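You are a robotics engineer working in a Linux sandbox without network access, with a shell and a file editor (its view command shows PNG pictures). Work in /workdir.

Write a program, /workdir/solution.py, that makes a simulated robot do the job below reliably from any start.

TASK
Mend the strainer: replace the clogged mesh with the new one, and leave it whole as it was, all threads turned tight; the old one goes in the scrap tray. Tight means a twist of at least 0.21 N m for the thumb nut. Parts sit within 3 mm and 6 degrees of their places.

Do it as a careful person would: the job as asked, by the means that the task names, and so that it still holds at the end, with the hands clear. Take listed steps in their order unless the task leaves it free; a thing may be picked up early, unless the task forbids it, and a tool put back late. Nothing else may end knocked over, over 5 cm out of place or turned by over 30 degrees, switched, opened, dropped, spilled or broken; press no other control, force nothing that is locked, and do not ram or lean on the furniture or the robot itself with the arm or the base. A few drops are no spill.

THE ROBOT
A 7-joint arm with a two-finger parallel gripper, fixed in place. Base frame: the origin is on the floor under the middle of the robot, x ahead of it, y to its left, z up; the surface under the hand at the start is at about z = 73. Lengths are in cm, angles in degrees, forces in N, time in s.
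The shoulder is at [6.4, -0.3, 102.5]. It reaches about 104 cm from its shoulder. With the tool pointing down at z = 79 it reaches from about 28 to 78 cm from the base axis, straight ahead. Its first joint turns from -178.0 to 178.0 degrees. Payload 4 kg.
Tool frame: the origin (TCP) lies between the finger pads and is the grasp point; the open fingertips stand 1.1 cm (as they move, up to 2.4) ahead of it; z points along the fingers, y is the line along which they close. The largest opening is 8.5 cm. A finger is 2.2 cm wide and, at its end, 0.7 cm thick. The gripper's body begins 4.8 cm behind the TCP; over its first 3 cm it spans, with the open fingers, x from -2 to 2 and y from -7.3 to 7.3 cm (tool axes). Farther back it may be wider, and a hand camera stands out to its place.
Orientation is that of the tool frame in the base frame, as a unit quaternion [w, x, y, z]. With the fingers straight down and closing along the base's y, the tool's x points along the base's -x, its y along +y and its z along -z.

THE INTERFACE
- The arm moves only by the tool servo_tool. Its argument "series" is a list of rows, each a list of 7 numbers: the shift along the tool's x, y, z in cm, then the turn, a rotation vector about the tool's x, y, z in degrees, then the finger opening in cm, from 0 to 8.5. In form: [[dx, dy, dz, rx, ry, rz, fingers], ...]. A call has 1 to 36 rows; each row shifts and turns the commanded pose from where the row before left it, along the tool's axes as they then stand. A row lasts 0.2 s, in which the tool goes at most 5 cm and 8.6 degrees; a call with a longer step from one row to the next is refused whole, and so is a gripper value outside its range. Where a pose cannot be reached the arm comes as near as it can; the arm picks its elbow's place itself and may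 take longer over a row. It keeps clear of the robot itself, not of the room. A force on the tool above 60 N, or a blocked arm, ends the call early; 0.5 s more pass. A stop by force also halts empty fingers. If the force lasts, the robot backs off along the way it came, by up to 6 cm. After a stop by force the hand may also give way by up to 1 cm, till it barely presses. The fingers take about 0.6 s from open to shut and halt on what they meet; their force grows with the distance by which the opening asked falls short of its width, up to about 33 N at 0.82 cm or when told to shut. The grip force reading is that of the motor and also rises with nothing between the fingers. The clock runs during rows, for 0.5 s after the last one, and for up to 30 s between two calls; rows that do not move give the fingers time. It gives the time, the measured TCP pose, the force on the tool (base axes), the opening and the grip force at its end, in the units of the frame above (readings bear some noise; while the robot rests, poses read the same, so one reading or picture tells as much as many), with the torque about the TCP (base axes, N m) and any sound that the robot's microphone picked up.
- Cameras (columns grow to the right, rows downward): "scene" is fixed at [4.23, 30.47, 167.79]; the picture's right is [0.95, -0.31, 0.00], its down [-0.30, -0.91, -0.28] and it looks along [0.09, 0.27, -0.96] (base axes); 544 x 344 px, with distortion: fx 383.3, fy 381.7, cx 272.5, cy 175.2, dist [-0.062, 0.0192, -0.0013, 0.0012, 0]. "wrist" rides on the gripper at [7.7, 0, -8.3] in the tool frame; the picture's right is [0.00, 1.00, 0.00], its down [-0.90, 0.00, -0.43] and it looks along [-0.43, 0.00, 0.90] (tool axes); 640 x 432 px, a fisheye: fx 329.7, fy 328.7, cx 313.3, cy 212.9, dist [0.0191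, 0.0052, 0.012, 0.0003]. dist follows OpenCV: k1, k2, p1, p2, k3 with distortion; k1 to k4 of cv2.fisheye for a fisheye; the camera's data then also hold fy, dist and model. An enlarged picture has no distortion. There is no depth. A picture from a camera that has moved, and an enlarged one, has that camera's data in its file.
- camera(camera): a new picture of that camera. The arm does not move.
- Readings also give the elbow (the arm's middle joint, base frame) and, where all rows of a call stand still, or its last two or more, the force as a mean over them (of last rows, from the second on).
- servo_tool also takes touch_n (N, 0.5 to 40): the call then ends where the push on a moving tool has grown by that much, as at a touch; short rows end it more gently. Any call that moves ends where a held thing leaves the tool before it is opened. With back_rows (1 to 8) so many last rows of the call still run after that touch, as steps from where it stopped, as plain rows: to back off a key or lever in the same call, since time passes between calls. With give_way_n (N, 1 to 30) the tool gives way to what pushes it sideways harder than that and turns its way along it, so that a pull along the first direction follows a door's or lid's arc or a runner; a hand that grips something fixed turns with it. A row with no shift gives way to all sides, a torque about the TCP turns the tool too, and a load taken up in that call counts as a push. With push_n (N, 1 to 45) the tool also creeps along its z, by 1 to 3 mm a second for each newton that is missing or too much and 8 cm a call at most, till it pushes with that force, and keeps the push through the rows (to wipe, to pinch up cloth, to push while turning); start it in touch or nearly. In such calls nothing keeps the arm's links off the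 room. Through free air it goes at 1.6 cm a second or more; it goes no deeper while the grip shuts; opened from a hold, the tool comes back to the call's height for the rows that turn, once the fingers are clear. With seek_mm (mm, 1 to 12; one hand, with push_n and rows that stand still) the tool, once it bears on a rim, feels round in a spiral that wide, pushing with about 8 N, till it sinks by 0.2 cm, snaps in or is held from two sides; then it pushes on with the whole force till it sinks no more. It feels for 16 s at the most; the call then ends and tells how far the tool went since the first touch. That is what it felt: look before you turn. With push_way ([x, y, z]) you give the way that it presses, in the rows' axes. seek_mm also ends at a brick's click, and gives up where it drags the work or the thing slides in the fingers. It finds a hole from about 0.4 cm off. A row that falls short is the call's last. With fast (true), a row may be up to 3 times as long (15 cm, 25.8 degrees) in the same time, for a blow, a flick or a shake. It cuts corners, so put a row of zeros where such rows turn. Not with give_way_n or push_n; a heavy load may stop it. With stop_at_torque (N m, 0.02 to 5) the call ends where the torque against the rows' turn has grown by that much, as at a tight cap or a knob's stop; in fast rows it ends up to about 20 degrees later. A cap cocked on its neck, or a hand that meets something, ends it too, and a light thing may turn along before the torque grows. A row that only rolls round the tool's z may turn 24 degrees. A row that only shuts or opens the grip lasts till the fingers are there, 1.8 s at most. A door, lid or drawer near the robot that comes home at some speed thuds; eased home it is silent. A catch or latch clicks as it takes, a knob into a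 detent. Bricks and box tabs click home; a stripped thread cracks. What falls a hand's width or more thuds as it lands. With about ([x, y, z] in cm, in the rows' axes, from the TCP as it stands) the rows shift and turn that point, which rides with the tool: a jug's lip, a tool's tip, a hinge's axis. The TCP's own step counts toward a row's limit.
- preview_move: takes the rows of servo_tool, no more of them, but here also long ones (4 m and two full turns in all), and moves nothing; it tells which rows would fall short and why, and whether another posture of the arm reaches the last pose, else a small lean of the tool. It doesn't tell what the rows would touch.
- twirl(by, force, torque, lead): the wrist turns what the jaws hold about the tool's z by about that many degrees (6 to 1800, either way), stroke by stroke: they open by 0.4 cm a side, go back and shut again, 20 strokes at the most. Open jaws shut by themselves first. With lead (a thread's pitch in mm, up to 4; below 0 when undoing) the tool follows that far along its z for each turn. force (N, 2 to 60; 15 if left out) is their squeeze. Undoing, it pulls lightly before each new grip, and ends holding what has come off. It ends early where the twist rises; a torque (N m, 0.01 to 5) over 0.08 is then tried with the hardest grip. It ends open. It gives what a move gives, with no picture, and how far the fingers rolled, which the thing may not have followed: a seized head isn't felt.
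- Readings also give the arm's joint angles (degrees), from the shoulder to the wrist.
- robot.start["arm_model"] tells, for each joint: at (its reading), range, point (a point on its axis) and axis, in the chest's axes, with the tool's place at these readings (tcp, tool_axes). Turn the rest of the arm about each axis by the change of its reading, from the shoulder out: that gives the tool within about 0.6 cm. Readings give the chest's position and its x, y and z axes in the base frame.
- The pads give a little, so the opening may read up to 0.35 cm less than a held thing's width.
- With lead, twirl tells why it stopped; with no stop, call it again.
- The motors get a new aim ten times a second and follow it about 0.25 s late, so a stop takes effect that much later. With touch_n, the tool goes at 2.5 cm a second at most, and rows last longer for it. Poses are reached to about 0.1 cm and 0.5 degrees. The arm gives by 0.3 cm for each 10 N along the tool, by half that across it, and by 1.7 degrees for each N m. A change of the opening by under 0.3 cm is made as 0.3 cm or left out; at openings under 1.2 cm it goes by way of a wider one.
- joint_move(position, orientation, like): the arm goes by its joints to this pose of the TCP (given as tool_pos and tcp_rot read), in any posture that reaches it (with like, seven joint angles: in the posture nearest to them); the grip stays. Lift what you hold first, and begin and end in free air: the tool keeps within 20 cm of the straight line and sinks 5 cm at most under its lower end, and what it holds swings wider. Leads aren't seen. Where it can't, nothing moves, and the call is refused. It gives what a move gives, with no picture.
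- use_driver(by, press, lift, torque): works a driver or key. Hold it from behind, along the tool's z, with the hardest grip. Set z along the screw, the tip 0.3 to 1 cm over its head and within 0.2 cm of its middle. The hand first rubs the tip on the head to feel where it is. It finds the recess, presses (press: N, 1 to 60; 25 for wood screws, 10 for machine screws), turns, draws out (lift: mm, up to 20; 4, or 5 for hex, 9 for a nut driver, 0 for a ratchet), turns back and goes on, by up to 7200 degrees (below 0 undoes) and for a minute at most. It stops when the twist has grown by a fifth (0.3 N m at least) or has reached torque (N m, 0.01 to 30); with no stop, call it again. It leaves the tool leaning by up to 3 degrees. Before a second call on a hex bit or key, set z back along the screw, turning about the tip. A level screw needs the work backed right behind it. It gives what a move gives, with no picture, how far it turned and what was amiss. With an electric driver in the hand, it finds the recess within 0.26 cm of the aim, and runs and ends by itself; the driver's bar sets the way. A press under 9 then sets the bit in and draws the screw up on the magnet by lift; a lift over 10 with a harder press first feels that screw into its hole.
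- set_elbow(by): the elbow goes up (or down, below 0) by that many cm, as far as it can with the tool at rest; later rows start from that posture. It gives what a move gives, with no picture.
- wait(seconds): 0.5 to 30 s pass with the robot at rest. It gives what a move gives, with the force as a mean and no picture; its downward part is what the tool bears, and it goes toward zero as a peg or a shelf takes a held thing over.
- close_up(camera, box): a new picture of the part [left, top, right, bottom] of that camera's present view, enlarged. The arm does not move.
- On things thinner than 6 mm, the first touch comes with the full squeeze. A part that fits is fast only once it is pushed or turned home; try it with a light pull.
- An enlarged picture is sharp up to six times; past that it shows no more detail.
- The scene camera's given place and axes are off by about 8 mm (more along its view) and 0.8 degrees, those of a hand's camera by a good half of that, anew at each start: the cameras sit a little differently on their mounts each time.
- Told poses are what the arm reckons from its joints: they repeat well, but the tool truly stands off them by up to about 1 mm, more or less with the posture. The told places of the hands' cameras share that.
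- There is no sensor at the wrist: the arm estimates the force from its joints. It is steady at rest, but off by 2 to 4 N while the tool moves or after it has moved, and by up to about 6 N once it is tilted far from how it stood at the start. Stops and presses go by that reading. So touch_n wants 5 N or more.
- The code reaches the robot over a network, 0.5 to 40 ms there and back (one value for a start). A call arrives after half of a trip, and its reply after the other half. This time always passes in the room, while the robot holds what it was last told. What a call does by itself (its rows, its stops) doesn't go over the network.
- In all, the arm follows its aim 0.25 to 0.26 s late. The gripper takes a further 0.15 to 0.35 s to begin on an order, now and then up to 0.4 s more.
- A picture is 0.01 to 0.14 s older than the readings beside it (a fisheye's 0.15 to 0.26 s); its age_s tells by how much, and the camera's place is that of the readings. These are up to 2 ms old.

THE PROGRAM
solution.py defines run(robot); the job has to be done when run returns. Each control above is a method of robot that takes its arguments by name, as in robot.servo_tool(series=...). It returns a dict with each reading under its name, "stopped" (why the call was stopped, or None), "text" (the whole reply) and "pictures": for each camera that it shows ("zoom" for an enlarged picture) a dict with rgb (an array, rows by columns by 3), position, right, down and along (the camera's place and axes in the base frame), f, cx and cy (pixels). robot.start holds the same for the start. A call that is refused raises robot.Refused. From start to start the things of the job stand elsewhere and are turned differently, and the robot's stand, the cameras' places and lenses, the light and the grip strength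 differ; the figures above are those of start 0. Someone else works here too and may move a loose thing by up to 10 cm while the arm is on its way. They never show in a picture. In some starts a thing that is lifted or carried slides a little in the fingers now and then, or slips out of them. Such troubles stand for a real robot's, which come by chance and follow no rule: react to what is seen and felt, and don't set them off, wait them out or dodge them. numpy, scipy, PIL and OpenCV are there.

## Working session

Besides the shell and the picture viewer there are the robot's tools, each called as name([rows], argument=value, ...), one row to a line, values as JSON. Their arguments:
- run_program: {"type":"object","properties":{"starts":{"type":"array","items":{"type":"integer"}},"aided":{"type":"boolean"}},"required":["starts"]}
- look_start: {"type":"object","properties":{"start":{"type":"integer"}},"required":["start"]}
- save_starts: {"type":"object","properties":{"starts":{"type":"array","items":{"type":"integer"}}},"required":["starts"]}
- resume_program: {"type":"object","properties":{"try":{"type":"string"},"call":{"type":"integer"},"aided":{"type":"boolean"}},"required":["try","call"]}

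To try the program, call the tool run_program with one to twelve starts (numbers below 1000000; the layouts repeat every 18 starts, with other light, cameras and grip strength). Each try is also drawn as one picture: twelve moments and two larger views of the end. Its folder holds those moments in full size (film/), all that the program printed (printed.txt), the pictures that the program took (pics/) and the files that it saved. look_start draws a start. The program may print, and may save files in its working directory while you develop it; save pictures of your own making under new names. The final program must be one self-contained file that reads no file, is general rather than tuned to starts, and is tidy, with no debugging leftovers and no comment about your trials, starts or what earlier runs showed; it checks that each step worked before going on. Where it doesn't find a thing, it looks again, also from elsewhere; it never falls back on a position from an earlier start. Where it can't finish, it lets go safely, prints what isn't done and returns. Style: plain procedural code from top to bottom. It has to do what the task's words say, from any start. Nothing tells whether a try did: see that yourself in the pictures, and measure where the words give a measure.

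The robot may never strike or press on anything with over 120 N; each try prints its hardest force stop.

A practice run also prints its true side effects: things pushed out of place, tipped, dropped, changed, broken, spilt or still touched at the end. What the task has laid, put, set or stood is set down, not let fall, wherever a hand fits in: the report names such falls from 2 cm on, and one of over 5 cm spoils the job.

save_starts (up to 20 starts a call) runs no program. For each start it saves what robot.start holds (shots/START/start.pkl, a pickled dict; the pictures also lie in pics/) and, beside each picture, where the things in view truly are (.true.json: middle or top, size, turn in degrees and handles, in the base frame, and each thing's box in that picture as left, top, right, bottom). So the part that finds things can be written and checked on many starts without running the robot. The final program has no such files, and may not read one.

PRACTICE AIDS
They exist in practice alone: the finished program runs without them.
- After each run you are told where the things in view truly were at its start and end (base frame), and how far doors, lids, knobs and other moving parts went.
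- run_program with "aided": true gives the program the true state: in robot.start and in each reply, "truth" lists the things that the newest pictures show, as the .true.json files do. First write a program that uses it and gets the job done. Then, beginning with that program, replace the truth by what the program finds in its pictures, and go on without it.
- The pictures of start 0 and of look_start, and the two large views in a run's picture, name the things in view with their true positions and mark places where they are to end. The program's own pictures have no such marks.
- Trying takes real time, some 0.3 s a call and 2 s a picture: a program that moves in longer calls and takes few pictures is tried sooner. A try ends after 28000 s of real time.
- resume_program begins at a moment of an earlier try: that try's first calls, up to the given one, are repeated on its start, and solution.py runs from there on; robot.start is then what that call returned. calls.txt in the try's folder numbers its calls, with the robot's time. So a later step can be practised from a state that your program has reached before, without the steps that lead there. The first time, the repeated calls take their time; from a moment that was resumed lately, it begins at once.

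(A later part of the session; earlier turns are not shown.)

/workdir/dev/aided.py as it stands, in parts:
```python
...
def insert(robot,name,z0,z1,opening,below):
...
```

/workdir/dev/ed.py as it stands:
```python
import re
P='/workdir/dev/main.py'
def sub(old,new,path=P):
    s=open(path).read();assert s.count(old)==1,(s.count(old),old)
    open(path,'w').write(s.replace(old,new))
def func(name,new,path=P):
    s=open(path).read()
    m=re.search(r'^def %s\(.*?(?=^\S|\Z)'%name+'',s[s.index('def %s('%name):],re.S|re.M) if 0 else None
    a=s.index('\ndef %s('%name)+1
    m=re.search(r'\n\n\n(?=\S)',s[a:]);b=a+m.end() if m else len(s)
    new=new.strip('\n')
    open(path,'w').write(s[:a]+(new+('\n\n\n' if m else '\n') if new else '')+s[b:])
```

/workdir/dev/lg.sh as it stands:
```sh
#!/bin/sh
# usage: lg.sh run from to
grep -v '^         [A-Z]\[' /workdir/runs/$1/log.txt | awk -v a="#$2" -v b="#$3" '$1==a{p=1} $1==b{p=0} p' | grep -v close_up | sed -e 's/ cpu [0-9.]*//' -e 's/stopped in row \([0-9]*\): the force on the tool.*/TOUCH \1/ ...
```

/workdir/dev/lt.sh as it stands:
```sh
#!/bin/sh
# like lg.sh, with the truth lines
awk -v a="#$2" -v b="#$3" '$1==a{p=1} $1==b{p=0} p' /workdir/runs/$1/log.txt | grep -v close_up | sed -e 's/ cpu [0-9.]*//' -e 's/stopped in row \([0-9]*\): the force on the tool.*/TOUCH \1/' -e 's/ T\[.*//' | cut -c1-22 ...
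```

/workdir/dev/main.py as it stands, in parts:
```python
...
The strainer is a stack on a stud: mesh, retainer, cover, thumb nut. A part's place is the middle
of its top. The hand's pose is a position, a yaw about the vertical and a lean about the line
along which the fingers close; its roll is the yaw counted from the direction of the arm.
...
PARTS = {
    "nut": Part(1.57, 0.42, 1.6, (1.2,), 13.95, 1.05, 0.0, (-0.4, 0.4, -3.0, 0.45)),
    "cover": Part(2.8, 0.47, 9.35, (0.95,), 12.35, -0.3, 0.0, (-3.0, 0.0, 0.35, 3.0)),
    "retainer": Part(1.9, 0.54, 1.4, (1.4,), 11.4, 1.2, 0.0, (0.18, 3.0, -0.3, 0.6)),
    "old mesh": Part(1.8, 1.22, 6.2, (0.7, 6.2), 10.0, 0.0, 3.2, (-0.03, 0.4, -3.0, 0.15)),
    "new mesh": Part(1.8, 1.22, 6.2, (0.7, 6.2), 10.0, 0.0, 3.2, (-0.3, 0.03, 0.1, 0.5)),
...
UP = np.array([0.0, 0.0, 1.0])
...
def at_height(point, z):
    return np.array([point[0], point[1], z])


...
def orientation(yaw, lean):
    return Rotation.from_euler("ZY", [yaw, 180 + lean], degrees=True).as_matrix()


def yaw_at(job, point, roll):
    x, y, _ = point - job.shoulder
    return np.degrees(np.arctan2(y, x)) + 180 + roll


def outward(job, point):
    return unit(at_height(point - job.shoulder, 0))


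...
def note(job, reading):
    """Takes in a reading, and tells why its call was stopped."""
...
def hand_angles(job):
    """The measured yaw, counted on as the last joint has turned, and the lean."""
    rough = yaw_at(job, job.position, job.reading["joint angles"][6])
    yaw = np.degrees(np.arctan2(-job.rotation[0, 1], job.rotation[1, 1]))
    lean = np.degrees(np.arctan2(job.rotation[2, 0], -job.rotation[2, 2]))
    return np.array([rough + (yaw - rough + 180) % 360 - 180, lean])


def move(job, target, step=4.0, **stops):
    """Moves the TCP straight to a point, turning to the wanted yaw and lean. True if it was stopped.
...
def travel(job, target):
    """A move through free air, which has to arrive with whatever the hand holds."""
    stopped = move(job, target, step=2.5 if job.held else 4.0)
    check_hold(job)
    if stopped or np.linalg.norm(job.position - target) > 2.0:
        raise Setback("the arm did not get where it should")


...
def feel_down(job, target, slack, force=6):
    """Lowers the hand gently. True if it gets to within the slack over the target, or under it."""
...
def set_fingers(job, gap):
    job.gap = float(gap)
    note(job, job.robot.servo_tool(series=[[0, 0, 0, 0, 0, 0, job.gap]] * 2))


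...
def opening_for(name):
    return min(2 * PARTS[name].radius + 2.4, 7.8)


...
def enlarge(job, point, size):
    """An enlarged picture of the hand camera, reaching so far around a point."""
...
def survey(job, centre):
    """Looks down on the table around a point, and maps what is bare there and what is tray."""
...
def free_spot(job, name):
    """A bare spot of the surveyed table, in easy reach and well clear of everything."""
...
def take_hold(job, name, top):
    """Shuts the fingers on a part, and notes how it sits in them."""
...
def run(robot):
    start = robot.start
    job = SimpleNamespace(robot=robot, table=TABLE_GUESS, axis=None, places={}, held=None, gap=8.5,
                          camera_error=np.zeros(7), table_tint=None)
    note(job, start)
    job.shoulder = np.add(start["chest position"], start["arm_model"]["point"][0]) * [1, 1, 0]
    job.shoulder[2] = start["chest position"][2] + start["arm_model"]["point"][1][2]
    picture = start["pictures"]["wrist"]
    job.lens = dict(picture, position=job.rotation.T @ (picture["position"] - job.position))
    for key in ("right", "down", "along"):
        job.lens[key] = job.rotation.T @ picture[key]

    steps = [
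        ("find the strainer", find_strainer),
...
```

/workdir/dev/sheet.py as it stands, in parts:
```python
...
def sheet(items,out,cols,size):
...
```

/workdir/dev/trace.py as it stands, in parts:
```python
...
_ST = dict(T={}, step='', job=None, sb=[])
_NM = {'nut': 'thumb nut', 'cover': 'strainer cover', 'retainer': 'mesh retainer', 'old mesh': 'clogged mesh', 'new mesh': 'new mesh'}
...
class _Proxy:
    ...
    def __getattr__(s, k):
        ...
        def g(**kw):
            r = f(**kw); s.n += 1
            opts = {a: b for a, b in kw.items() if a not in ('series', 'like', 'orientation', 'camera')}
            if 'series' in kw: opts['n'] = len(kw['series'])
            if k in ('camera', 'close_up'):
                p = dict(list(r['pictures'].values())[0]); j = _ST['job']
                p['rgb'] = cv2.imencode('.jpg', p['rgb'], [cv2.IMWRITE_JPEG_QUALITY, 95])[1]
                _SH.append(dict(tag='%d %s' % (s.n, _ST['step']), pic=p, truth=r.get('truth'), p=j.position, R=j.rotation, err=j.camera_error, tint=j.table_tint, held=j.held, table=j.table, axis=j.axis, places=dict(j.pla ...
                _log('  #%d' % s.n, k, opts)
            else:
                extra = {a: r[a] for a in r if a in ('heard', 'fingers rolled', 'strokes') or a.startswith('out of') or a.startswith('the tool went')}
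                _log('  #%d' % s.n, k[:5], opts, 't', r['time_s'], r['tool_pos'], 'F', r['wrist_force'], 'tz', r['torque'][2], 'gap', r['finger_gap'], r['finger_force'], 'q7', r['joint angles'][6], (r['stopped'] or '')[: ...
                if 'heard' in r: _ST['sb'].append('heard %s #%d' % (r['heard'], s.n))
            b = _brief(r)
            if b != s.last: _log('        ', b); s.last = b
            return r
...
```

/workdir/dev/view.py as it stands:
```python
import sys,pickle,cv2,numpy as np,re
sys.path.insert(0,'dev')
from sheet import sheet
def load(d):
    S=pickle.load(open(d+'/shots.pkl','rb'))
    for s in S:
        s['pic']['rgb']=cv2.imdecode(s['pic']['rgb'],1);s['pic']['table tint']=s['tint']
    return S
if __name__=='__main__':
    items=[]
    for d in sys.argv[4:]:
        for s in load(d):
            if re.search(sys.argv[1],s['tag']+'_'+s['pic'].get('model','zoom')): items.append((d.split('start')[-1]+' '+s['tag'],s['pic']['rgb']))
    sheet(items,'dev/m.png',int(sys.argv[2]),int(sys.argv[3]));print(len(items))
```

```bash
cd /workdir; grep -h "twirl {'by': 1800" runs/012_*/log.txt | cut -c1-260 | sed -e "s/{'by.*0.35}//"; grep -h "stop_at_torque" runs/012_*/log.txt | cut -c1-200; ls runs/012_start5; tail -22 runs/012_start5/calls.txt | cut -c1-200
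```

```text
  #223 twirl  t 677.9 [52.38, 42.46, 88.63] F [0.3, -1.9, -0.6] tz -0.01 gap 4.81 0.0 q7 -166.2  {'fingers rolled': 900.0, 'strokes': 6}
  #227 twirl  t 750.1 [52.35, 42.46, 88.39] F [-0.8, -1.1, -1.2] tz -0.25 gap 4.81 0.1 q7 -157.3  {'fingers rolled': 890.0, 'strokes': 6}
  #231 twirl  t 775.0 [52.31, 42.42, 88.39] F [-0.6, -0.8, 0.4] tz -0.29 gap 4.85 0.1 q7 -44.0 the twist at the wrist rose to the torque asked for {'fingers rolled': 91.0, 'strokes': 3}
  #219 twirl  t 667.0 [67.07, -7.05, 88.6] F [-1.6, -0.9, 0.1] tz 0.02 gap 4.76 0.1 q7 -161.3  {'fingers rolled': 900.0, 'strokes': 6}
  #223 twirl  t 739.9 [67.08, -7.02, 88.44] F [-1.1, -1.6, 0.4] tz -0.03 gap 4.76 0.0 q7 -160.9  {'fingers rolled': 900.0, 'strokes': 6}
  #227 twirl  t 762.9 [67.07, -7.05, 88.39] F [-2.2, -0.4, -0.9] tz -0.04 gap 4.73 0.0 q7 -76.2 the twist at the wrist rose to the torque asked for {'fingers rolled': 71.0, 'strokes': 3}
  #238 twirl  t 698.7 [55.95, 38.95, 88.53] F [2.4, -0.8, 1.8] tz 0.08 gap 4.8 0.1 q7 -157.7  {'fingers rolled': 890.0, 'strokes': 6}
  #242 twirl  t 770.8 [55.94, 38.92, 88.19] F [1.3, -0.3, 2.5] tz 0.08 gap 4.8 0.0 q7 -157.0  {'fingers rolled': 890.0, 'strokes': 6}
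  #246 twirl  t 795.1 [55.92, 38.93, 88.24] F [1.5, -1.0, 0.5] tz -0.09 gap 4.72 0.0 q7 -48.9 the twist at the wrist rose to the torque asked for {'fingers rolled': 91.0, 'strokes': 3}
  #256 twirl  t 829.8 [55.91, 38.89, 88.26] F [1.1, 0.0, 2.6] tz 0.01 gap 4.8 0.2 q7 -4.0 the twist at the wrist rose to the torque asked for {'fingers rolled': 1.0, 'strokes': 2}
  #225 twirl  t 667.8 [62.12, -11.95, 88.48] F [0.5, -0.1, -2.5] tz -0.05 gap 4.79 0.1 q7 -166.2  {'fingers rolled': 910.0, 'strokes': 6}
  #229 twirl  t 742.3 [62.14, -11.99, 88.25] F [0.3, 1.2, -2.2] tz -0.02 gap 4.72 0.1 q7 -165.6  {'fingers rolled': 910.0, 'strokes': 6}
  #233 twirl  t 782.3 [62.06, -11.94, 88.34] F [0.0, 0.8, -0.4] tz -0.15 gap 4.83 0.1 q7 -13.9 the twist at the wrist rose to the torque asked for {'fingers rolled': 190.0, 'strokes': 4}
  #226 twirl  t 671.9 [28.31, -59.45, 88.26] F [2.0, 0.9, -0.6] tz 0.09 gap 4.75 0.0 q7 -159.9  {'fingers rolled': 900.0, 'strokes': 6}
  #230 twirl  t 745.5 [28.29, -59.5, 88.06] F [1.5, -1.8, -0.1] tz -0.02 gap 4.79 0.1 q7 -160.1  {'fingers rolled': 900.0, 'strokes': 6}
  #234 twirl  t 770.1 [28.32, -59.51, 88.13] F [2.8, 0.5, 0.2] tz 0.09 gap 4.83 0.0 q7 -35.2 the twist at the wrist rose to the torque asked for {'fingers rolled': 95.0, 'strokes': 3}
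  #226 twirl  t 663.0 [52.44, 42.49, 88.3] F [0.9, -1.1, -0.3] tz -0.08 gap 4.59 0.1 q7 -157.2  {'fingers rolled': 890.0, 'strokes': 6}
  #230 twirl  t 735.6 [52.44, 42.47, 87.98] F [1.0, 0.2, -1.0] tz -0.18 gap 4.76 0.0 q7 -156.3  {'fingers rolled': 890.0, 'strokes': 6}
  #234 twirl  t 760.3 [52.45, 42.48, 88.01] F [0.6, -0.1, -0.8] tz -0.14 gap 4.83 0.0 q7 -56.6 the twist at the wrist rose to the torque asked for {'fingers rolled': 113.0, 'strokes': 3}
  #224 twirl  t 658.6 [62.09, -6.99, 88.25] F [1.8, -0.2, 1.3] tz 0.08 gap 4.71 0.1 q7 -164.7  {'fingers rolled': 910.0, 'strokes': 6}
  #228 twirl  t 732.6 [62.09, -7.0, 87.91] F [1.4, -1.5, 0.3] tz 0.02 gap 4.71 0.0 q7 -165.0  {'fingers rolled': 910.0, 'strokes': 6}
  #232 twirl  t 756.0 [62.12, -6.95, 88.07] F [1.2, -0.1, 2.0] tz 0.01 gap 4.85 0.0 q7 -73.3 the twist at the wrist rose to the torque asked for {'fingers rolled': 73.0, 'strokes': 3}
  #242 twirl  t 804.1 [62.15, -7.02, 88.08] F [0.8, -1.9, 2.8] tz 0.07 gap 4.71 0.0 q7 -18.3 the twist at the wrist rose to the torque asked for {'fingers rolled': 203.0, 'strokes': 4}
  #224 twirl  t 663.9 [52.41, 42.4, 88.59] F [-0.2, -0.1, -0.6] tz -0.02 gap 4.72 0.0 q7 -157.5  {'fingers rolled': 890.0, 'strokes': 6}
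  #228 twirl  t 736.1 [52.37, 42.35, 88.4] F [0.7, -0.7, 0.2] tz -0.02 gap 4.8 0.1 q7 -157.4  {'fingers rolled': 890.0, 'strokes': 6}
  #232 twirl  t 760.8 [52.47, 42.38, 88.34] F [-0.2, -0.6, -0.4] tz 0.0 gap 4.84 0.0 q7 -54.3 the twist at the wrist rose to the torque asked for {'fingers rolled': 112.0, 'strokes': 3}
  #256 twirl  t 703.6 [62.06, -7.05, 88.07] F [-1.5, -0.3, -1.6] tz 0.01 gap 4.81 0.1 q7 -164.8  {'fingers rolled': 910.0, 'strokes': 6}
  #260 twirl  t 777.8 [62.01, -7.0, 87.88] F [-0.6, 0.6, -2.6] tz 0.03 gap 4.75 0.1 q7 -165.2  {'fingers rolled': 910.0, 'strokes': 6}
  #264 twirl  t 801.8 [62.02, -6.93, 87.94] F [-0.6, 0.0, 1.9] tz -0.04 gap 4.72 0.1 q7 -74.8 the twist at the wrist rose to the torque asked for {'fingers rolled': 73.0, 'strokes': 3}
  #252 twirl  t 721.8 [28.42, -59.44, 88.09] F [-0.1, -0.2, -1.0] tz -0.22 gap 4.72 0.0 q7 -159.7  {'fingers rolled': 900.0, 'strokes': 6}
  #256 twirl  t 794.3 [28.43, -59.43, 87.83] F [-0.3, 0.6, 0.8] tz -0.08 gap 4.6 0.2 q7 -160.6  {'fingers rolled': 900.0, 'strokes': 6}
  #260 twirl  t 817.8 [28.36, -59.42, 87.85] F [-0.7, -1.3, 0.2] tz -0.24 gap 4.72 0.0 q7 -76.9 the twist at the wrist rose to the torque asked for {'fingers rolled': 71.0, 'strokes': 3}
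  #236 servo {'stop_at_torque': 0.35, 'n': 36} t 787.9 [52.32, 42.38, 88.43] F [0.2, -0.2, -0.5] tz 0.05 gap 3.11 37.4 q7 -19.1 stopped in row 32: the torque grew by the amount asked; the commanded po
  #232 servo {'stop_at_torque': 0.35, 'n': 36} t 771.6 [67.05, -7.08, 88.41] F [-1.7, -1.2, -1.6] tz 0.21 gap 3.16 34.9 q7 0.2 stopped in row 3: the torque grew by the amount asked; the commanded pose
  #251 servo {'stop_at_torque': 0.35, 'n': 36} t 812.5 [55.93, 38.93, 88.29] F [3.5, -1.8, 1.1] tz 0.17 gap 3.08 29.5 q7 -22.0  
  #261 servo {'stop_at_torque': 0.35, 'n': 36} t 835.7 [55.96, 38.94, 88.27] F [0.1, -1.2, 1.6] tz 0.16 gap 3.16 29.8 q7 -3.4 stopped in row 3: the torque grew by the amount asked; the commanded pose 
  #238 servo {'stop_at_torque': 0.35, 'n': 36} t 796.2 [62.12, -11.98, 88.32] F [-0.9, 0.3, -0.1] tz -0.06 gap 3.11 31.0 q7 -14.4 stopped in row 32: the torque grew by the amount asked; the commanded 
  #239 servo {'stop_at_torque': 0.35, 'n': 36} t 784.0 [28.31, -59.49, 88.15] F [0.7, -1.9, 1.9] tz 0.05 gap 3.12 37.8 q7 -10.2 stopped in row 30: the torque grew by the amount asked; the commanded po
  #239 servo {'stop_at_torque': 0.35, 'n': 36} t 768.5 [52.41, 42.46, 88.05] F [0.1, -0.1, -0.4] tz 0.0 gap 3.09 38.7 q7 -3.5 stopped in row 3: the torque grew by the amount asked; the commanded pose 
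  #237 servo {'stop_at_torque': 0.35, 'n': 36} t 772.2 [62.1, -7.0, 88.03] F [0.3, -1.8, 1.4] tz -0.01 gap 3.15 36.4 q7 -17.9  
  #247 servo {'stop_at_torque': 0.35, 'n': 36} t 810.4 [62.17, -7.01, 88.08] F [0.3, -2.0, -0.9] tz -0.03 gap 3.15 36.9 q7 0.3 stopped in row 3: the torque grew by the amount asked; the commanded pose
  #237 servo {'stop_at_torque': 0.35, 'n': 36} t 768.4 [52.43, 42.37, 88.34] F [-0.2, -0.1, 0.1] tz 0.0 gap 3.16 32.4 q7 -3.6 stopped in row 3: the torque grew by the amount asked; the commanded pose 
  #269 servo {'stop_at_torque': 0.35, 'n': 36} t 810.3 [62.02, -6.97, 87.91] F [0.7, 0.3, -0.5] tz -0.21 gap 3.11 44.5 q7 0.6 stopped in row 3: the torque grew by the amount asked; the commanded pose 
  #265 servo {'stop_at_torque': 0.35, 'n': 36} t 826.0 [28.36, -59.38, 87.92] F [-0.5, -0.6, -0.6] tz -0.27 gap 3.08 34.0 q7 4.6 stopped in row 3: the torque grew by the amount asked; the commanded po
calls.txt
film
film.png
log.txt
pics
printed.txt
shots.pkl
solution.py
230 740.4 s servo_tool
231 741.5 s servo_tool
232 756.0 s twirl
233 756.9 s servo_tool
234 760.6 s servo_tool
235 761.7 s servo_tool
236 763.2 s servo_tool
237 772.2 s servo_tool
238 773.5 s servo_tool
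239 774.6 s servo_tool
240 776.3 s servo_tool
241 777.4 s servo_tool
242 804.1 s twirl
243 805.0 s servo_tool
244 806.7 s servo_tool
245 807.9 s servo_tool
246 809.2 s servo_tool
247 810.4 s servo_tool
248 811.7 s servo_tool
249 812.8 s servo_tool
250 812.8 s close_up
251 814.2 s servo_tool
```

```bash
cd /workdir; dev/lt.sh 012_start16 53 64; echo; dev/lt.sh 012_start4 74 85; echo; dev/lt.sh 012_start8 117 128; echo; dev/lt.sh 012_start8 221 233
```

```text
  #53 servo {'n': 33} t 289.4 [57.02, -6.99, 88.86] F [0.5, 1.3, 1.5] tz -0.13 gap 4.72 0.1 q7 -0.3  
  #54 servo {'n': 3} t 290.6 [57.14, -6.93, 88.78] F [0.9, 0.9, 1.3] tz -0.32 gap 4.72 0.0 q7 -0.8  
  #55 servo {'n': 2} t 291.9 [57.14, -6.98, 88.78] F [1.2, 2.1, 1.9] tz -0.27 gap 3.16 33.5 q7 -0.8  
  #56 servo {'n': 7} t 293.8 [57.15, -6.98, 89.16] F [1.9, 0.7, -0.6] tz -0.12 gap 3.16 34.2 q7 -0.8  
         N[57.1,-7.0,87.3]/-32.0/0 C[57.1,-7.0,80.7]/-90.0/0 R[57.1,-7.0,83.7]/-90.0/0 O[57.1,-7.0,79.9]/-90.0/0 M[64.4,4.1,76.1]/119.0/0
   > pull_test True
  #57 servo {'n': 4} t 295.1 [57.14, -6.96, 90.48] F [2.2, 1.7, 0.1] tz -0.17 gap 3.16 33.6 q7 -0.8  
         N[57.1,-7.0,88.6]/-32.0/0 C[57.1,-7.0,80.7]/-90.0/0 R[57.1,-7.0,83.7]/-90.0/0 O[57.1,-7.0,79.9]/-90.0/0 M[64.4,4.1,76.1]/119.0/0
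   > free_spot [51.61  7.53 73.01]
   > choose_turn nut roll 0 lean 0
  #58 servo {'n': 9} t 296.4 [53.68, 1.84, 90.36] F [-0.8, 1.7, -0.2] tz -0.12 gap 0.0 24.9 q7 -2.0 stopped in row 5: the held thing left the tool; the commanded pose is now t {'heard': 'thud'}
         N[50.2,1.0,74.6]/-40.0/90 C[57.1,-7.0,80.7]/-90.0/0 R[57.1,-7.0,83.7]/-90.0/0 O[57.1,-7.0,79.9]/-90.0/0 M[64.4,4.1,76.1]/119.0/0
  #59 wait {'seconds': 2} t 298.9 [53.68, 1.85, 90.37] F [0.5, 1.6, 0.9] tz -0.08 gap 0.0 25.4 q7 -1.9  
         N[35.0,13.6,74.6]/-40.0/90 C[57.1,-7.0,80.7]/-90.0/0 R[57.1,-7.0,83.7]/-90.0/0 O[57.1,-7.0,79.9]/-90.0/0 M[64.4,4.1,76.1]/119.0/0
!!!!! setback the nut slipped out of the fingers
===== lay_aside nut
  #60 servo {'n': 4} t 300.2 [53.68, 1.85, 92.01] F [1.7, 1.4, 0.6] tz -0.18 gap 0.0 25.0 q7 3.8  
         N[34.8,13.8,74.6]/-40.0/90 C[57.1,-7.0,80.7]/-90.0/0 R[57.1,-7.0,83.7]/-90.0/0 O[57.1,-7.0,79.9]/-90.0/0 M[64.4,4.1,76.1]/119.0/0
  #61 servo {'n': 6} t 301.9 [53.73, 1.86, 97.05] F [-0.9, 1.7, -0.4] tz -0.29 gap 8.52 0.1 q7 -13.9  
  #62 servo {'n': 7} t 303.8 [47.19, -5.68, 110.9] F [-0.4, 1.4, 0.9] tz -0.37 gap 8.52 0.0 q7 0.5  
  #63 camera {}
   > likely_places nut [[65.4, 5.8], [52.4, -6.7], [64.2, 3.1], [56.9, -11.9]]

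   > fit_part cover top [52.41 42.51 85.35] axis [-0. -0.  1.] sup 0.88 col 1.00 err [ 0.01  0.01 -0.03]
  #75 servo {'n': 3} t 327.4 [52.45, 42.47, 88.59] F [0.2, -0.8, 0.4] tz -0.05 gap 7.83 0.0 q7 -1.9  
  #76 servo {'touch_n': 7, 'n': 30} t 333.9 [52.39, 42.53, 84.93] F [-0.4, -0.4, 1.0] tz -0.02 gap 7.83 0.1 q7 -1.6  
  #77 servo {'n': 2} t 335.8 [52.4, 42.53, 84.97] F [-0.6, 0.1, 0.8] tz -0.04 gap 5.59 34.6 q7 -1.6  
  #78 servo {'n': 14} t 339.1 [52.38, 42.52, 96.83] F [0.4, 0.4, -1.0] tz 0.02 gap 5.59 34.6 q7 -1.6  
         N[38.1,37.1,73.8]/37.0/0 C[52.4,42.5,92.6]/-45.0/0 R[52.4,42.5,83.7]/-45.0/0 O[52.4,42.5,79.9]/-45.0/0 M[38.8,48.7,76.1]/16.0/0
   > free_spot [45.41 28.51 73.01]
   > choose_turn cover roll 0 lean 0
  #79 servo {'n': 9} t 341.2 [45.38, 28.5, 96.68] F [1.6, 0.2, 0.9] tz 0.21 gap 3.4 2.8 q7 -1.7 stopped in row 9: the held thing left the tool; the commanded pose is now t {'heard': 'thud'}
         N[38.0,37.0,73.8]/37.0/0 C[20.0,37.4,78.4]/125.0/110 R[52.4,42.5,83.7]/-45.0/0 O[52.4,42.5,79.9]/-45.0/0 M[38.8,48.7,76.1]/16.0/0
  #80 wait {'seconds': 2} t 343.7 [45.38, 28.5, 96.68] F [1.0, 0.2, 0.9] tz 0.22 gap 0.0 28.0 q7 -1.6  
         N[38.0,37.0,73.8]/37.0/0 C[16.5,43.1,75.8]/-104.0/90 R[52.4,42.5,83.7]/-45.0/0 O[52.4,42.5,79.9]/-45.0/0 M[38.8,48.7,76.1]/16.0/0
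!!!!! setback the cover slipped out of the fingers
===== lay_aside cover
  #81 servo {'n': 7} t 345.6 [45.06, 35.75, 110.99] F [2.2, 0.1, 0.9] tz 0.01 gap 8.53 0.0 q7 -2.0  
  #82 camera {}
   > likely_places cover []
   > fit_part cover top [44.85 27.74 82.35] axis [-0. -0.  1.] sup 0.19 col 0.00 err [ 28.35 -15.36   1.88]
   > fit_part cover top [52.34 42.54 85.59] axis [-0. -0.  1.] sup 0.34 col 0.00 err [35.84 -0.56  5.12]

   > fit_part old mesh top [61.94 -6.91 82.63] axis [0. 0. 1.] sup 0.89 col 0.92 err [-0.16  0.09 -0.37]
  #118 servo {'n': 3} t 389.3 [61.89, -6.95, 85.85] F [0.1, 1.0, -0.2] tz 0.07 gap 6.05 0.1 q7 1.6  
  #119 servo {'touch_n': 7, 'n': 27} t 395.2 [61.92, -6.96, 82.59] F [-0.4, 1.5, 0.2] tz 0.21 gap 6.05 0.1 q7 0.9  
  #120 servo {'n': 2} t 396.7 [61.91, -6.96, 82.62] F [-2.4, 2.2, 0.2] tz 0.15 gap 3.53 16.4 q7 1.1  
  #121 servo {'n': 14} t 398.3 [61.96, -6.97, 88.32] F [-1.0, 0.2, -1.3] tz -0.16 gap 3.2 0.0 q7 0.8 stopped in row 7: the held thing left the tool; the commanded pose is now t 
         N[47.8,-12.5,73.8]/-72.0/0 C[56.7,-21.5,77.7]/-106.0/0 R[49.2,1.5,73.7]/-80.0/0 O[62.1,-7.0,79.9]/-76.0/0 M[67.4,-25.7,76.1]/-158.0/0
  #122 wait {'seconds': 2} t 400.8 [61.94, -6.98, 88.34] F [-1.1, 2.3, 0.2] tz -0.16 gap 3.24 0.0 q7 0.8  
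!!!!! setback the old mesh slipped out of the fingers
===== discard old mesh
  #123 servo {'n': 3} t 401.9 [61.93, -6.96, 91.83] F [1.2, 1.3, 0.3] tz 0.0 gap 3.24 0.1 q7 0.9  
  #124 servo {'n': 4} t 403.2 [61.88, -7.0, 96.83] F [-0.1, 2.3, -0.5] tz -0.14 gap 8.51 0.1 q7 1.1  
  #125 servo {'n': 7} t 405.1 [52.15, -5.68, 110.78] F [-0.5, 0.2, -0.8] tz -0.04 gap 8.51 0.0 q7 0.3  
  #126 camera {}
   > find_tray [62.01 13.3  73.24]
  #127 servo {'n': 3} t 406.3 [52.07, -5.7, 110.89] F [-1.6, 2.1, -0.4] tz -0.12 gap 8.51 0.2 q7 0.4  

  #221 servo {'n': 6} t 573.1 [47.73, -12.53, 78.94] F [-0.5, -0.7, -0.3] tz 0.06 gap 5.53 0.1 q7 6.3  
   > fit_part nut top [ 47.7  -12.47  74.53] axis [ 0. -0.  1.] sup 0.94 col 1.00 err [-0.1   0.03 -0.07]
  #223 servo {'n': 3} t 574.3 [47.69, -12.41, 77.69] F [-1.7, 0.7, -1.9] tz 0.13 gap 5.53 0.1 q7 6.4  
  #224 servo {'touch_n': 7, 'n': 18} t 578.4 [47.66, -12.38, 75.55] F [-2.4, 1.0, -0.1] tz 0.2 gap 5.53 0.1 q7 7.1  
  #225 servo {'n': 2} t 580.2 [47.66, -12.38, 75.54] F [-1.7, 0.8, 0.8] tz 0.2 gap 3.17 44.6 q7 6.8  
         N[47.8,-12.4,73.8]/-72.0/0 C[62.1,-7.0,80.7]/-90.0/0 O[62.2,13.4,76.5]/-60.0/0 M[62.2,-6.9,79.9]/-112.0/0
  #226 servo {'n': 17} t 582.6 [47.74, -12.44, 85.11] F [-1.7, -0.1, -1.7] tz -0.22 gap 2.09 0.0 q7 5.5 stopped in row 10: the held thing left the tool; the commanded pose is now  
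         N[47.8,-16.8,73.8]/66.0/180 C[62.1,-7.0,80.7]/-90.0/0 O[62.2,13.4,76.5]/-60.0/0 M[62.2,-6.9,79.9]/-112.0/0
  #227 wait {'seconds': 2} t 585.1 [47.73, -12.44, 85.09] F [-1.6, -0.5, -1.3] tz -0.23 gap 0.0 36.3 q7 5.4  
!!!!! setback the nut slipped out of the fingers
===== start_nut
  #228 servo {'n': 4} t 586.4 [47.71, -12.41, 91.84] F [-1.2, 1.6, -1.0] tz -0.11 gap 0.0 36.2 q7 4.3  
  #229 servo {'n': 5} t 587.9 [47.66, -12.38, 96.85] F [-0.6, 2.2, -1.7] tz -0.12 gap 8.51 0.0 q7 14.3  
  #230 servo {'n': 7} t 589.8 [52.04, -5.79, 110.86] F [-0.9, 0.5, -0.1] tz 0.12 gap 8.51 0.1 q7 1.0  
  #231 camera {}
   > likely_places nut [[48.0, -16.7], [57.2, -6.7], [61.7, -11.9], [61.5, -1.7]]
   > fit_part nut top [ 48.27 -13.3   75.  ] axis [0. 0. 1.] sup 0.31 col 1.00 err [0.47 3.5  0.4 ]
```

View /workdir/runs/012_start4/film.png

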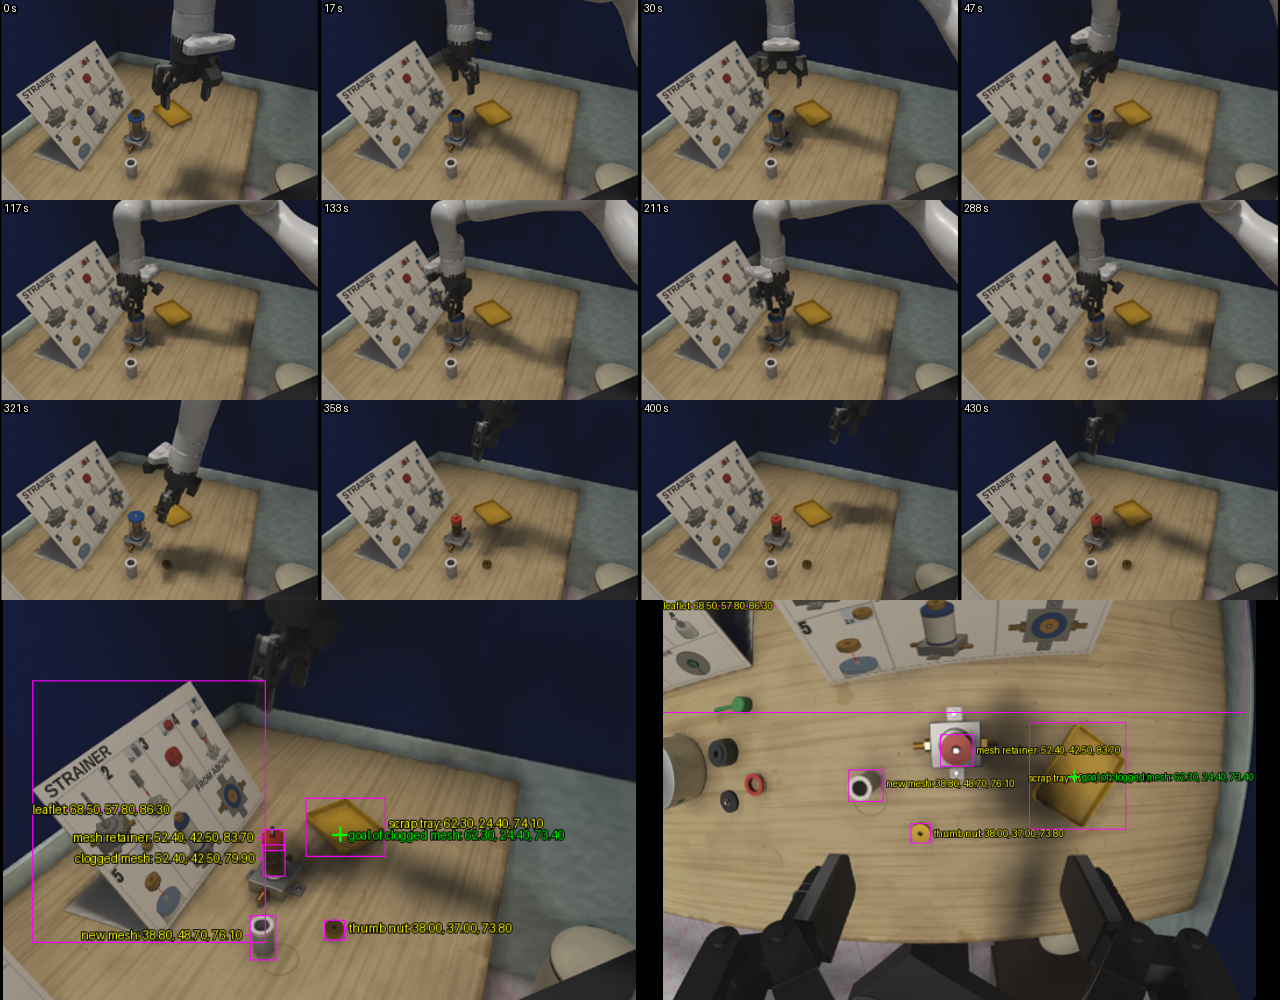

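```bash
cd /workdir; python dev/view.py '^(222|23[2-9]|24[0-9]) .*zoom' 5 250 runs/012_start8; cp dev/m.png dev/m1.png; python dev/view.py 'lay_aside.*fisheye' 3 420 runs/012_start16 >/dev/null; python - <<'E'
import sys;sys.path.insert(0,'dev')
from view import *
it=[]
for d in ('runs/012_start16','runs/012_start4'):
    S=[s for s in load(d) if s['pic'].get('model')=='fisheye' and int(s['tag'].split()[0])>(60 if '16' in d else 80)][:5]
    it+=[(s['tag'],s['pic']['rgb']) for s in S]
sheet(it,'dev/m.png',3,520)
E
cat dev/sheet.py
```

```text
7
import sys,pickle,cv2,numpy as np,re
def sheet(items,out,cols,size):
    ims=[]
    for name,im in items:
        s=size/max(im.shape[:2]);im=cv2.resize(np.ascontiguousarray(im),None,fx=s,fy=s,interpolation=cv2.INTER_AREA)
        cv2.putText(im,name,(3,12),0,0.4,(0,255,0),1);ims.append(im)
    H=max(i.shape[0] for i in ims);W=max(i.shape[1] for i in ims)
    g=np.zeros(((len(ims)+cols-1)//cols*H,cols*W,3),np.uint8)
    for k,im in enumerate(ims): g[k//cols*H:k//cols*H+im.shape[0],k%cols*W:k%cols*W+im.shape[1]]=im
    cv2.imwrite(out,g[...,::-1])
if __name__=='__main__':
    pat=sys.argv[1];items=[]
    for d in sys.argv[4:]:
        for s in pickle.load(open(d+'/shots.pkl','rb')):
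            if re.search(pat,s['tag']+('_'+s['pic'].get('model','zoom'))): items.append((d.split('_')[-1]+' '+s['tag'],s['pic']['rgb']))
    sheet(items,'dev/m.png',int(sys.argv[2]),int(sys.argv[3]));print(len(items))
```

View /workdir/dev/m1.png

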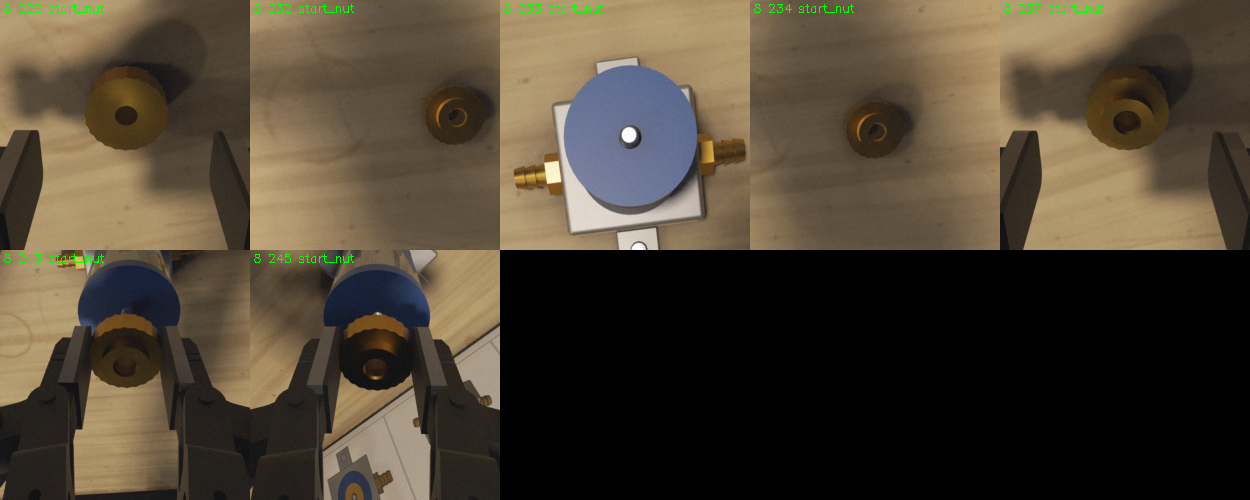

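View /workdir/dev/m.png

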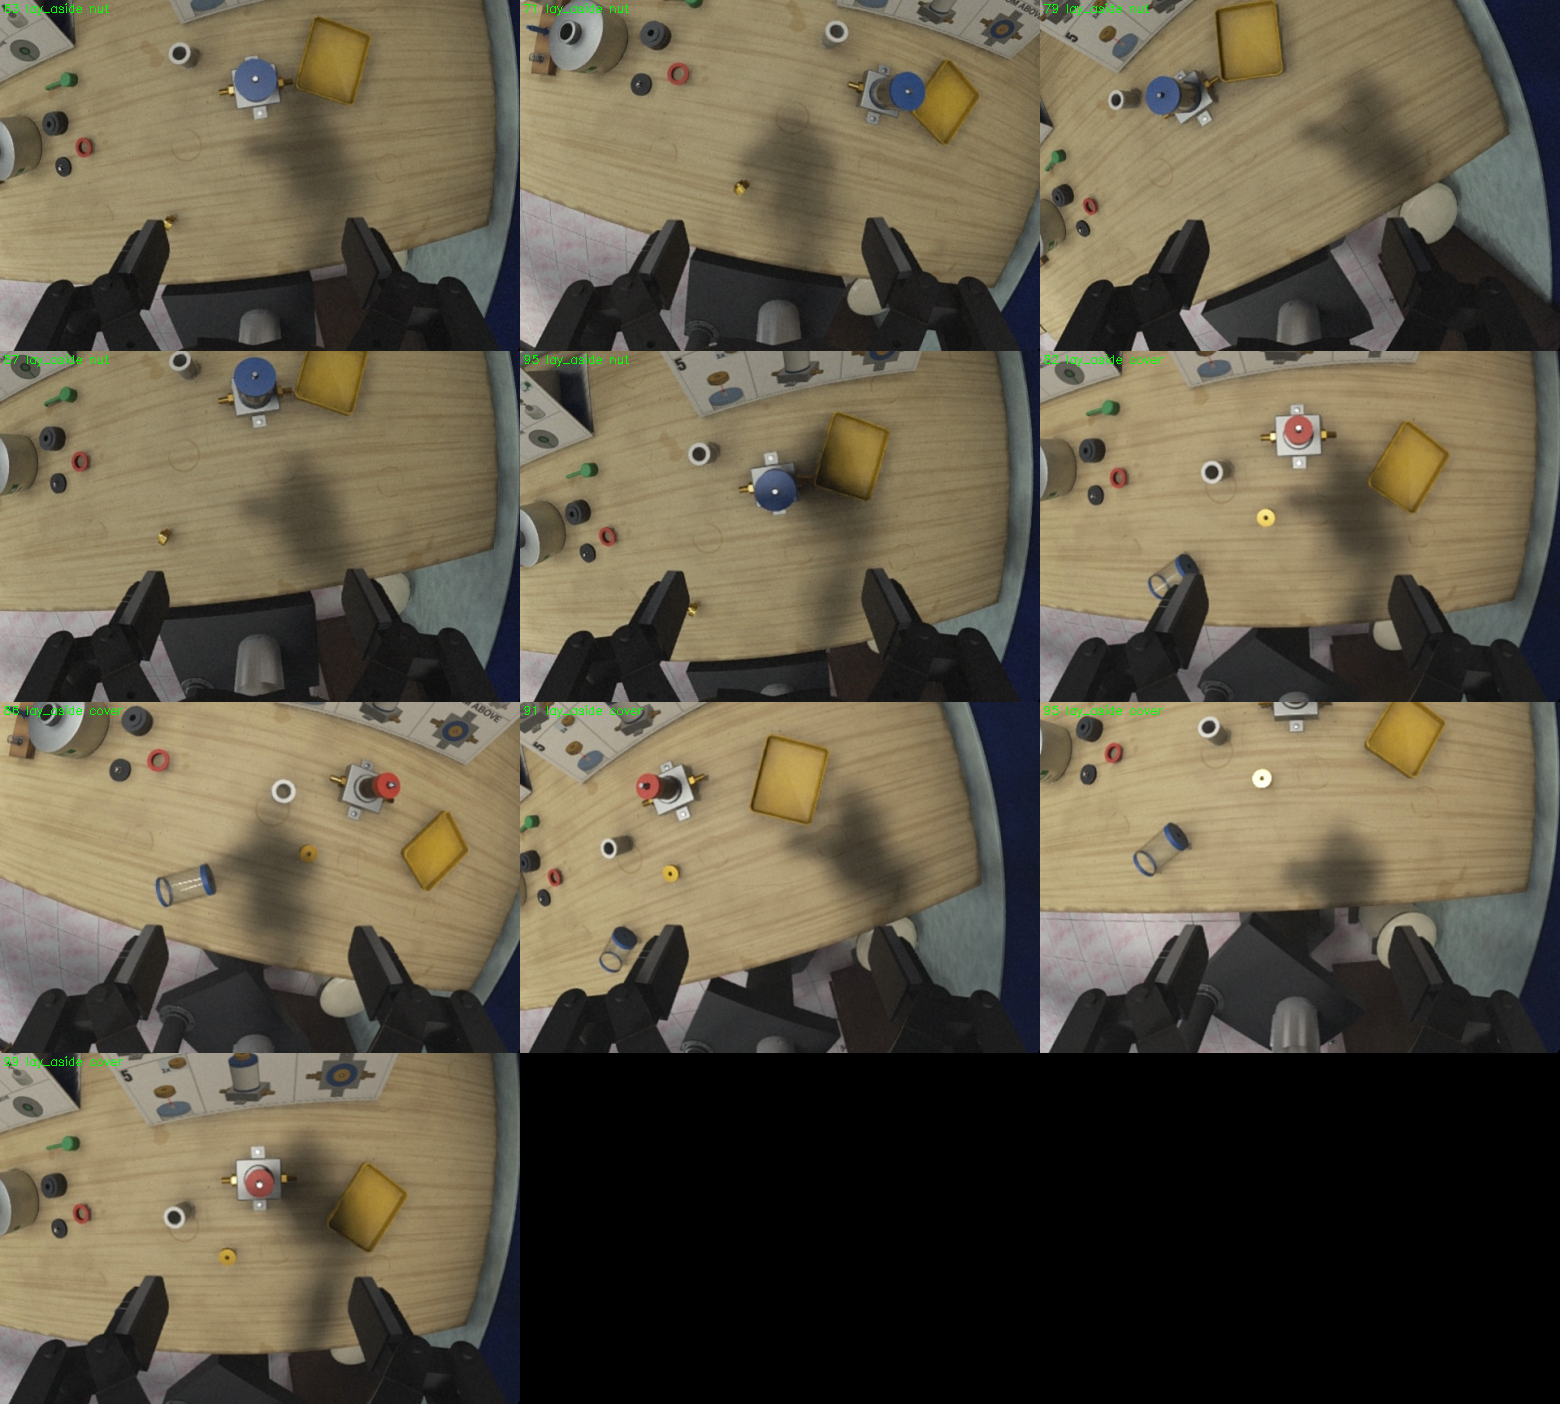

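```bash
cd /workdir; cp dev/main.py dev/main_v1.py
cat > dev/resume.py <<'E'
"""usage: resume.py RUN CALL body.py  -> solution.py that restores the job as of that call and runs body(job)"""
import sys,pickle,base64,numpy as np,re
from scipy.spatial.transform import Rotation
run,call,body=sys.argv[1],int(sys.argv[2]),sys.argv[3]
S=pickle.load(open('/workdir/runs/%s/shots.pkl'%run,'rb'))
n=int(run.split('start')[-1])
s=[x for x in S if int(x['tag'].split()[0])<=call][-1]
f=[x for x in S if x['pic'].get('model')=='fisheye'][0]
lens={k:v for k,v in f['pic'].items() if k!='rgb'}
lens['position']=f['R'].T@(np.array(lens['position'])-f['p'])
for k in ('right','down','along'): lens[k]=f['R'].T@np.array(lens[k])
if 'shoulder' in s: sh=s['shoulder']
else:
    st=pickle.load(open('/workdir/shots/%d/start.pkl'%n,'rb'))
    sh=np.add(st["chest position"], st["arm_model"]["point"][0]) * [1, 1, 0]; sh[2]=st["chest position"][2] + st["arm_model"]["point"][1][2]
def plain(v):
    if isinstance(v,np.ndarray): return 'np.array(%r)'%v.tolist()
    if isinstance(v,dict): return '{'+', '.join('%r: %s'%(k,plain(x)) for k,x in v.items())+'}'
    if isinstance(v,np.floating): return repr(float(v))
    return repr(v)
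state=dict(table=s['table'],axis=s['axis'],places=s['places'],camera_error=s['err'],table_tint=s['tint'],shoulder=sh,lens=lens)
src=open('/workdir/dev/main.py').read()+open('/workdir/dev/trace.py').read()+'\n'+open(body).read()+'''

def _run(robot):
    job = SimpleNamespace(robot=robot, held=None, fallen=set(), **%s)
    job.lens['rgb'] = np.zeros((432, 640, 3), np.uint8)
    robot.n = %d
    _ST['job'] = job
    note(job, robot.start)
    job.gap = min(8.5, robot.start['finger_gap'])
    job.yaw, job.lean = hand_angles(job)
    body(job)
'''%(plain(state),call)
open('/workdir/solution.py','w').write(src);compile(src,'s','exec');print('built',s['tag'],list(s['places']))
E
python - <<'E'
import sys;sys.path.insert(0,'dev')
from ed import *
sub("places=dict(j.places)))","places=dict(j.places), shoulder=j.shoulder))",'/workdir/dev/trace.py')
E
grep -n "=====" runs/012_start1/log.txt runs/012_start10/log.txt runs/012_start13/log.txt -A1 | grep -v '^--' | cut -c1-90 | grep -A1 "refit new\|tighten"; grep -h "likely_places" runs/012_start1/log.txt runs/012_start4/log.txt| head -12; grep -h "fit_part" runs/012_start1/log.txt | awk '{print $NF}' | sort | uniq -c
```

```text
runs/012_start1/log.txt:227:===== refit new mesh
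runs/012_start1/log.txt-228-  #129 servo {'n': 3} t 418.3 [44.97, 35.68, 110.95] F [0.8, -
--
runs/012_start1/log.txt:399:===== tighten_nut
runs/012_start1/log.txt-400-  #220 servo {'n': 2} t 606.9 [52.27, 42.33, 88.81] F [-0.2, -
--
runs/012_start10/log.txt:213:===== refit new mesh
runs/012_start10/log.txt-214-  #128 servo {'n': 3} t 426.4 [57.11, -5.92, 110.95] F [-1.8,
--
runs/012_start10/log.txt:372:===== tighten_nut
runs/012_start10/log.txt-373-  #216 servo {'n': 2} t 596.0 [66.97, -7.1, 88.8] F [-2.9, -1
--
runs/012_start13/log.txt:229:===== refit new mesh
runs/012_start13/log.txt-230-  #135 servo {'n': 3} t 426.8 [52.35, -9.89, 111.03] F [0.6, 
--
runs/012_start13/log.txt:391:===== tighten_nut
runs/012_start13/log.txt-392-  #222 servo {'n': 2} t 596.7 [62.12, -11.97, 88.76] F [0.2, 
   > likely_places cover [[51.8, 41.8], [69.5, 50.8]] cpu 0.2
   > likely_places cover [[52.5, 42.6]] cpu 0.1
   > likely_places nut [[53.4, 42.7], [48.9, 39.4], [55.6, 38.7], [48.4, 45.7]] cpu 0.1
   > likely_places cover [[52.6, 42.7]] cpu 0.0
   > likely_places retainer [[52.9, 42.7]] cpu 0.0
   > likely_places old mesh [[52.6, 42.7], [38.4, 42.4], [49.9, 47.2], [56.4, 32.4]] cpu 0.2
   > likely_places new mesh [[52.9, 59.9], [52.9, 41.9], [19.9, 65.4], [25.9, 72.7]] cpu 0.4
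   > likely_places retainer [[32.1, 52.4], [23.9, 65.2]] cpu 0.0
   > likely_places cover [[38.4, 32.2]] cpu 0.0
   > likely_places nut [[36.9, 42.7], [48.9, 39.2], [48.4, 45.7], [50.9, 37.2]] cpu 0.1
   > likely_places cover [[54.1, 41.2], [94.1, 13.4], [70.6, -8.3], [99.1, 18.2]] cpu 0.3
   > likely_places cover [[52.6, 42.2]] cpu 0.1
     45 0.1
```

```bash
cd /workdir; cat > dev/body_data.py <<'E'
def _centre(name):
    return np.array(_ST['T'][_NM[name]]['centre'], float)
def _tip(job, name, pinch, yaw, floor):
    """grip at lean -20, set down at lean 70"""
    job.yaw, job.lean, job.gap = yaw, -20.0, opening_for(name)
    R = orientation(job.yaw, job.lean)
    back = max(1.3, (floor + 0.2 + 2.35 * 0.94 + 0.38 - pinch[2]) / 0.94)
    tcp = pinch - back * R[:, 2]
    travel(job, at_height(tcp, job.table + 20)); travel(job, tcp + 7 * UP)
    _ST['step'] = 'hover ' + name + ' ' + _ST['state']; enlarge(job, _centre(name), PARTS[name].height / 2 + PARTS[name].radius + 2)
    travel(job, tcp + 3 * UP)
    feel_down(job, tcp, 0.25, force=7)
    take_hold(job, name, pinch)
    travel(job, at_height(job.position, job.table + 18))
    spot = free_spot(job, name)
    job.yaw, job.lean = yaw_at(job, spot, _ST['roll']), 70.0
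    travel(job, at_height(spot, job.table + 18))
    h = PARTS[name].height
    travel(job, at_height(spot, job.table + max(h, 2) + 3))
    move(job, at_height(spot, job.table + 1), step=0.15, touch_n=7)
    job.robot.camera(camera='scene')
    job.held = None; job.places[name] = spot
    set_fingers(job, opening_for(name))
    travel(job, at_height(job.position, job.table + 19))
    return job.yaw
def _looks(job, name):
    for k, (a, b) in enumerate(((0, 0), (8, 15), (-5, -18))):
        c = _centre(name); out = outward(job, c)
        _ST['step'] = 'look %s %s' % (name, _ST['state'])
        survey(job, c + a * out + b * np.cross(UP, out))
        enlarge(job, _centre(name), PARTS[name].height / 2 + PARTS[name].radius + 2)
    survey(job, job.axis)
def body(job):
    _ST['step'] = 'start'; survey(job, job.axis)
    _ST['roll'] = ROLL
    for name in NAMES:
        part = PARTS[name]; d = min(1.5, part.height / 2)
        try:
            _ST['state'] = 'upright'; _looks(job, name)
            c = _centre(name)
            yaw = _tip(job, name, c + (part.height / 2 - d) * UP, yaw_at(job, c, 0), job.table)
            _ST['state'] = 'lying'; _looks(job, name)
            c = _centre(name); h = orientation(yaw, 0)[:, 0]
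            _tip(job, name, c + (part.height / 2 - d) * h, yaw, job.table)
            _ST['state'] = 'inverted'; _looks(job, name)
            c = _centre(name); job.yaw, job.lean = yaw_at(job, c, 0), 0.0
            travel(job, at_height(c, job.table + part.height + 5))
            _ST['step'] = 'hover ' + name + ' inverted'; enlarge(job, c, part.height / 2 + part.radius + 2)
            survey(job, job.axis)
        except Setback as e:
            print(name, e); job.held = None; survey(job, job.axis)
NAMES = ['retainer', 'nut', 'cover', 'new mesh', 'old mesh']
ROLL = -60
E
python dev/resume.py 012_start10 127 dev/body_data.py; dev/lt.sh 012_start10 120 129
```

```text
built 127 discard old mesh ['nut', 'cover', 'retainer', 'old mesh']
  #120 servo {'touch_n': 6, 'n': 6} t 417.3 [58.32, 8.44, 79.49] F [-3.3, -0.3, -1.3] tz -0.03 gap 3.51 20.0 q7 -1.1 TOUCH 4
  #121 servo {'n': 2} t 418.6 [58.32, 8.45, 79.49] F [-2.7, -1.7, -0.8] tz -0.08 gap 6.03 0.1 q7 -1.4  
  #122 servo {'n': 4} t 419.9 [58.32, 8.43, 84.55] F [-1.8, 0.2, -2.7] tz -0.17 gap 6.03 0.0 q7 -0.6  
   > fit_part old mesh top [58.26  8.4  79.51] axis [-0.  0.  1.] sup 0.85 col 1.00 err [-0.04 -0.1  -0.09]
  #124 servo {'n': 4} t 421.4 [58.32, 8.42, 92.04] F [-0.7, -0.3, 0.2] tz 0.03 gap 6.03 0.0 q7 -0.9  
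  #125 servo {'n': 6} t 423.1 [58.31, 8.36, 97.0] F [-2.3, 0.3, 0.5] tz -0.18 gap 8.53 0.1 q7 -17.9  
  #126 servo {'n': 8} t 425.2 [57.13, -5.8, 110.99] F [-1.4, 1.1, 1.1] tz -0.22 gap 8.53 0.1 q7 1.7  
  #127 camera {}
   > find_tray [58.07  8.45 73.39]
===== refit new mesh
  #128 servo {'n': 3} t 426.4 [57.11, -5.92, 110.95] F [-1.8, -1.2, 0.0] tz -0.09 gap 8.53 0.0 q7 1.4  
```

resume_program(try="012_start10", call=127, aided=true)

```text
start 10: the program ran to its end; ended at 728 s after 202 calls; force stops 0; side effects: none; picture: runs/013_start10/film.png
truly, at the start (base frame, cm): new mesh middle [74.1, -9.7, 76.1], turned -147.0 degrees; mesh retainer middle [67.1, -7.0, 83.7], turned -90.0 degrees; strainer cover middle [67.1, -7.0, 80.7], turned -90.0 degrees; thumb nut middle [67.1, -7.0, 86.1], turned -90.0 degrees; clogged mesh middle [67.1, -7.0, 79.9], turned -90.0 degrees; scrap top [58.0, 8.3, 73.4], turned -96.0 degrees; scrap tray middle [58.0, 8.3, 74.1], turned -96.0 degrees
truly, at the end (base frame, cm): 
retainer the fingers did not close on the retainer
cover the fingers did not close on the cover
new mesh the arm did not get where it should
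old mesh the fingers did not close on the old mesh
calls 329
```

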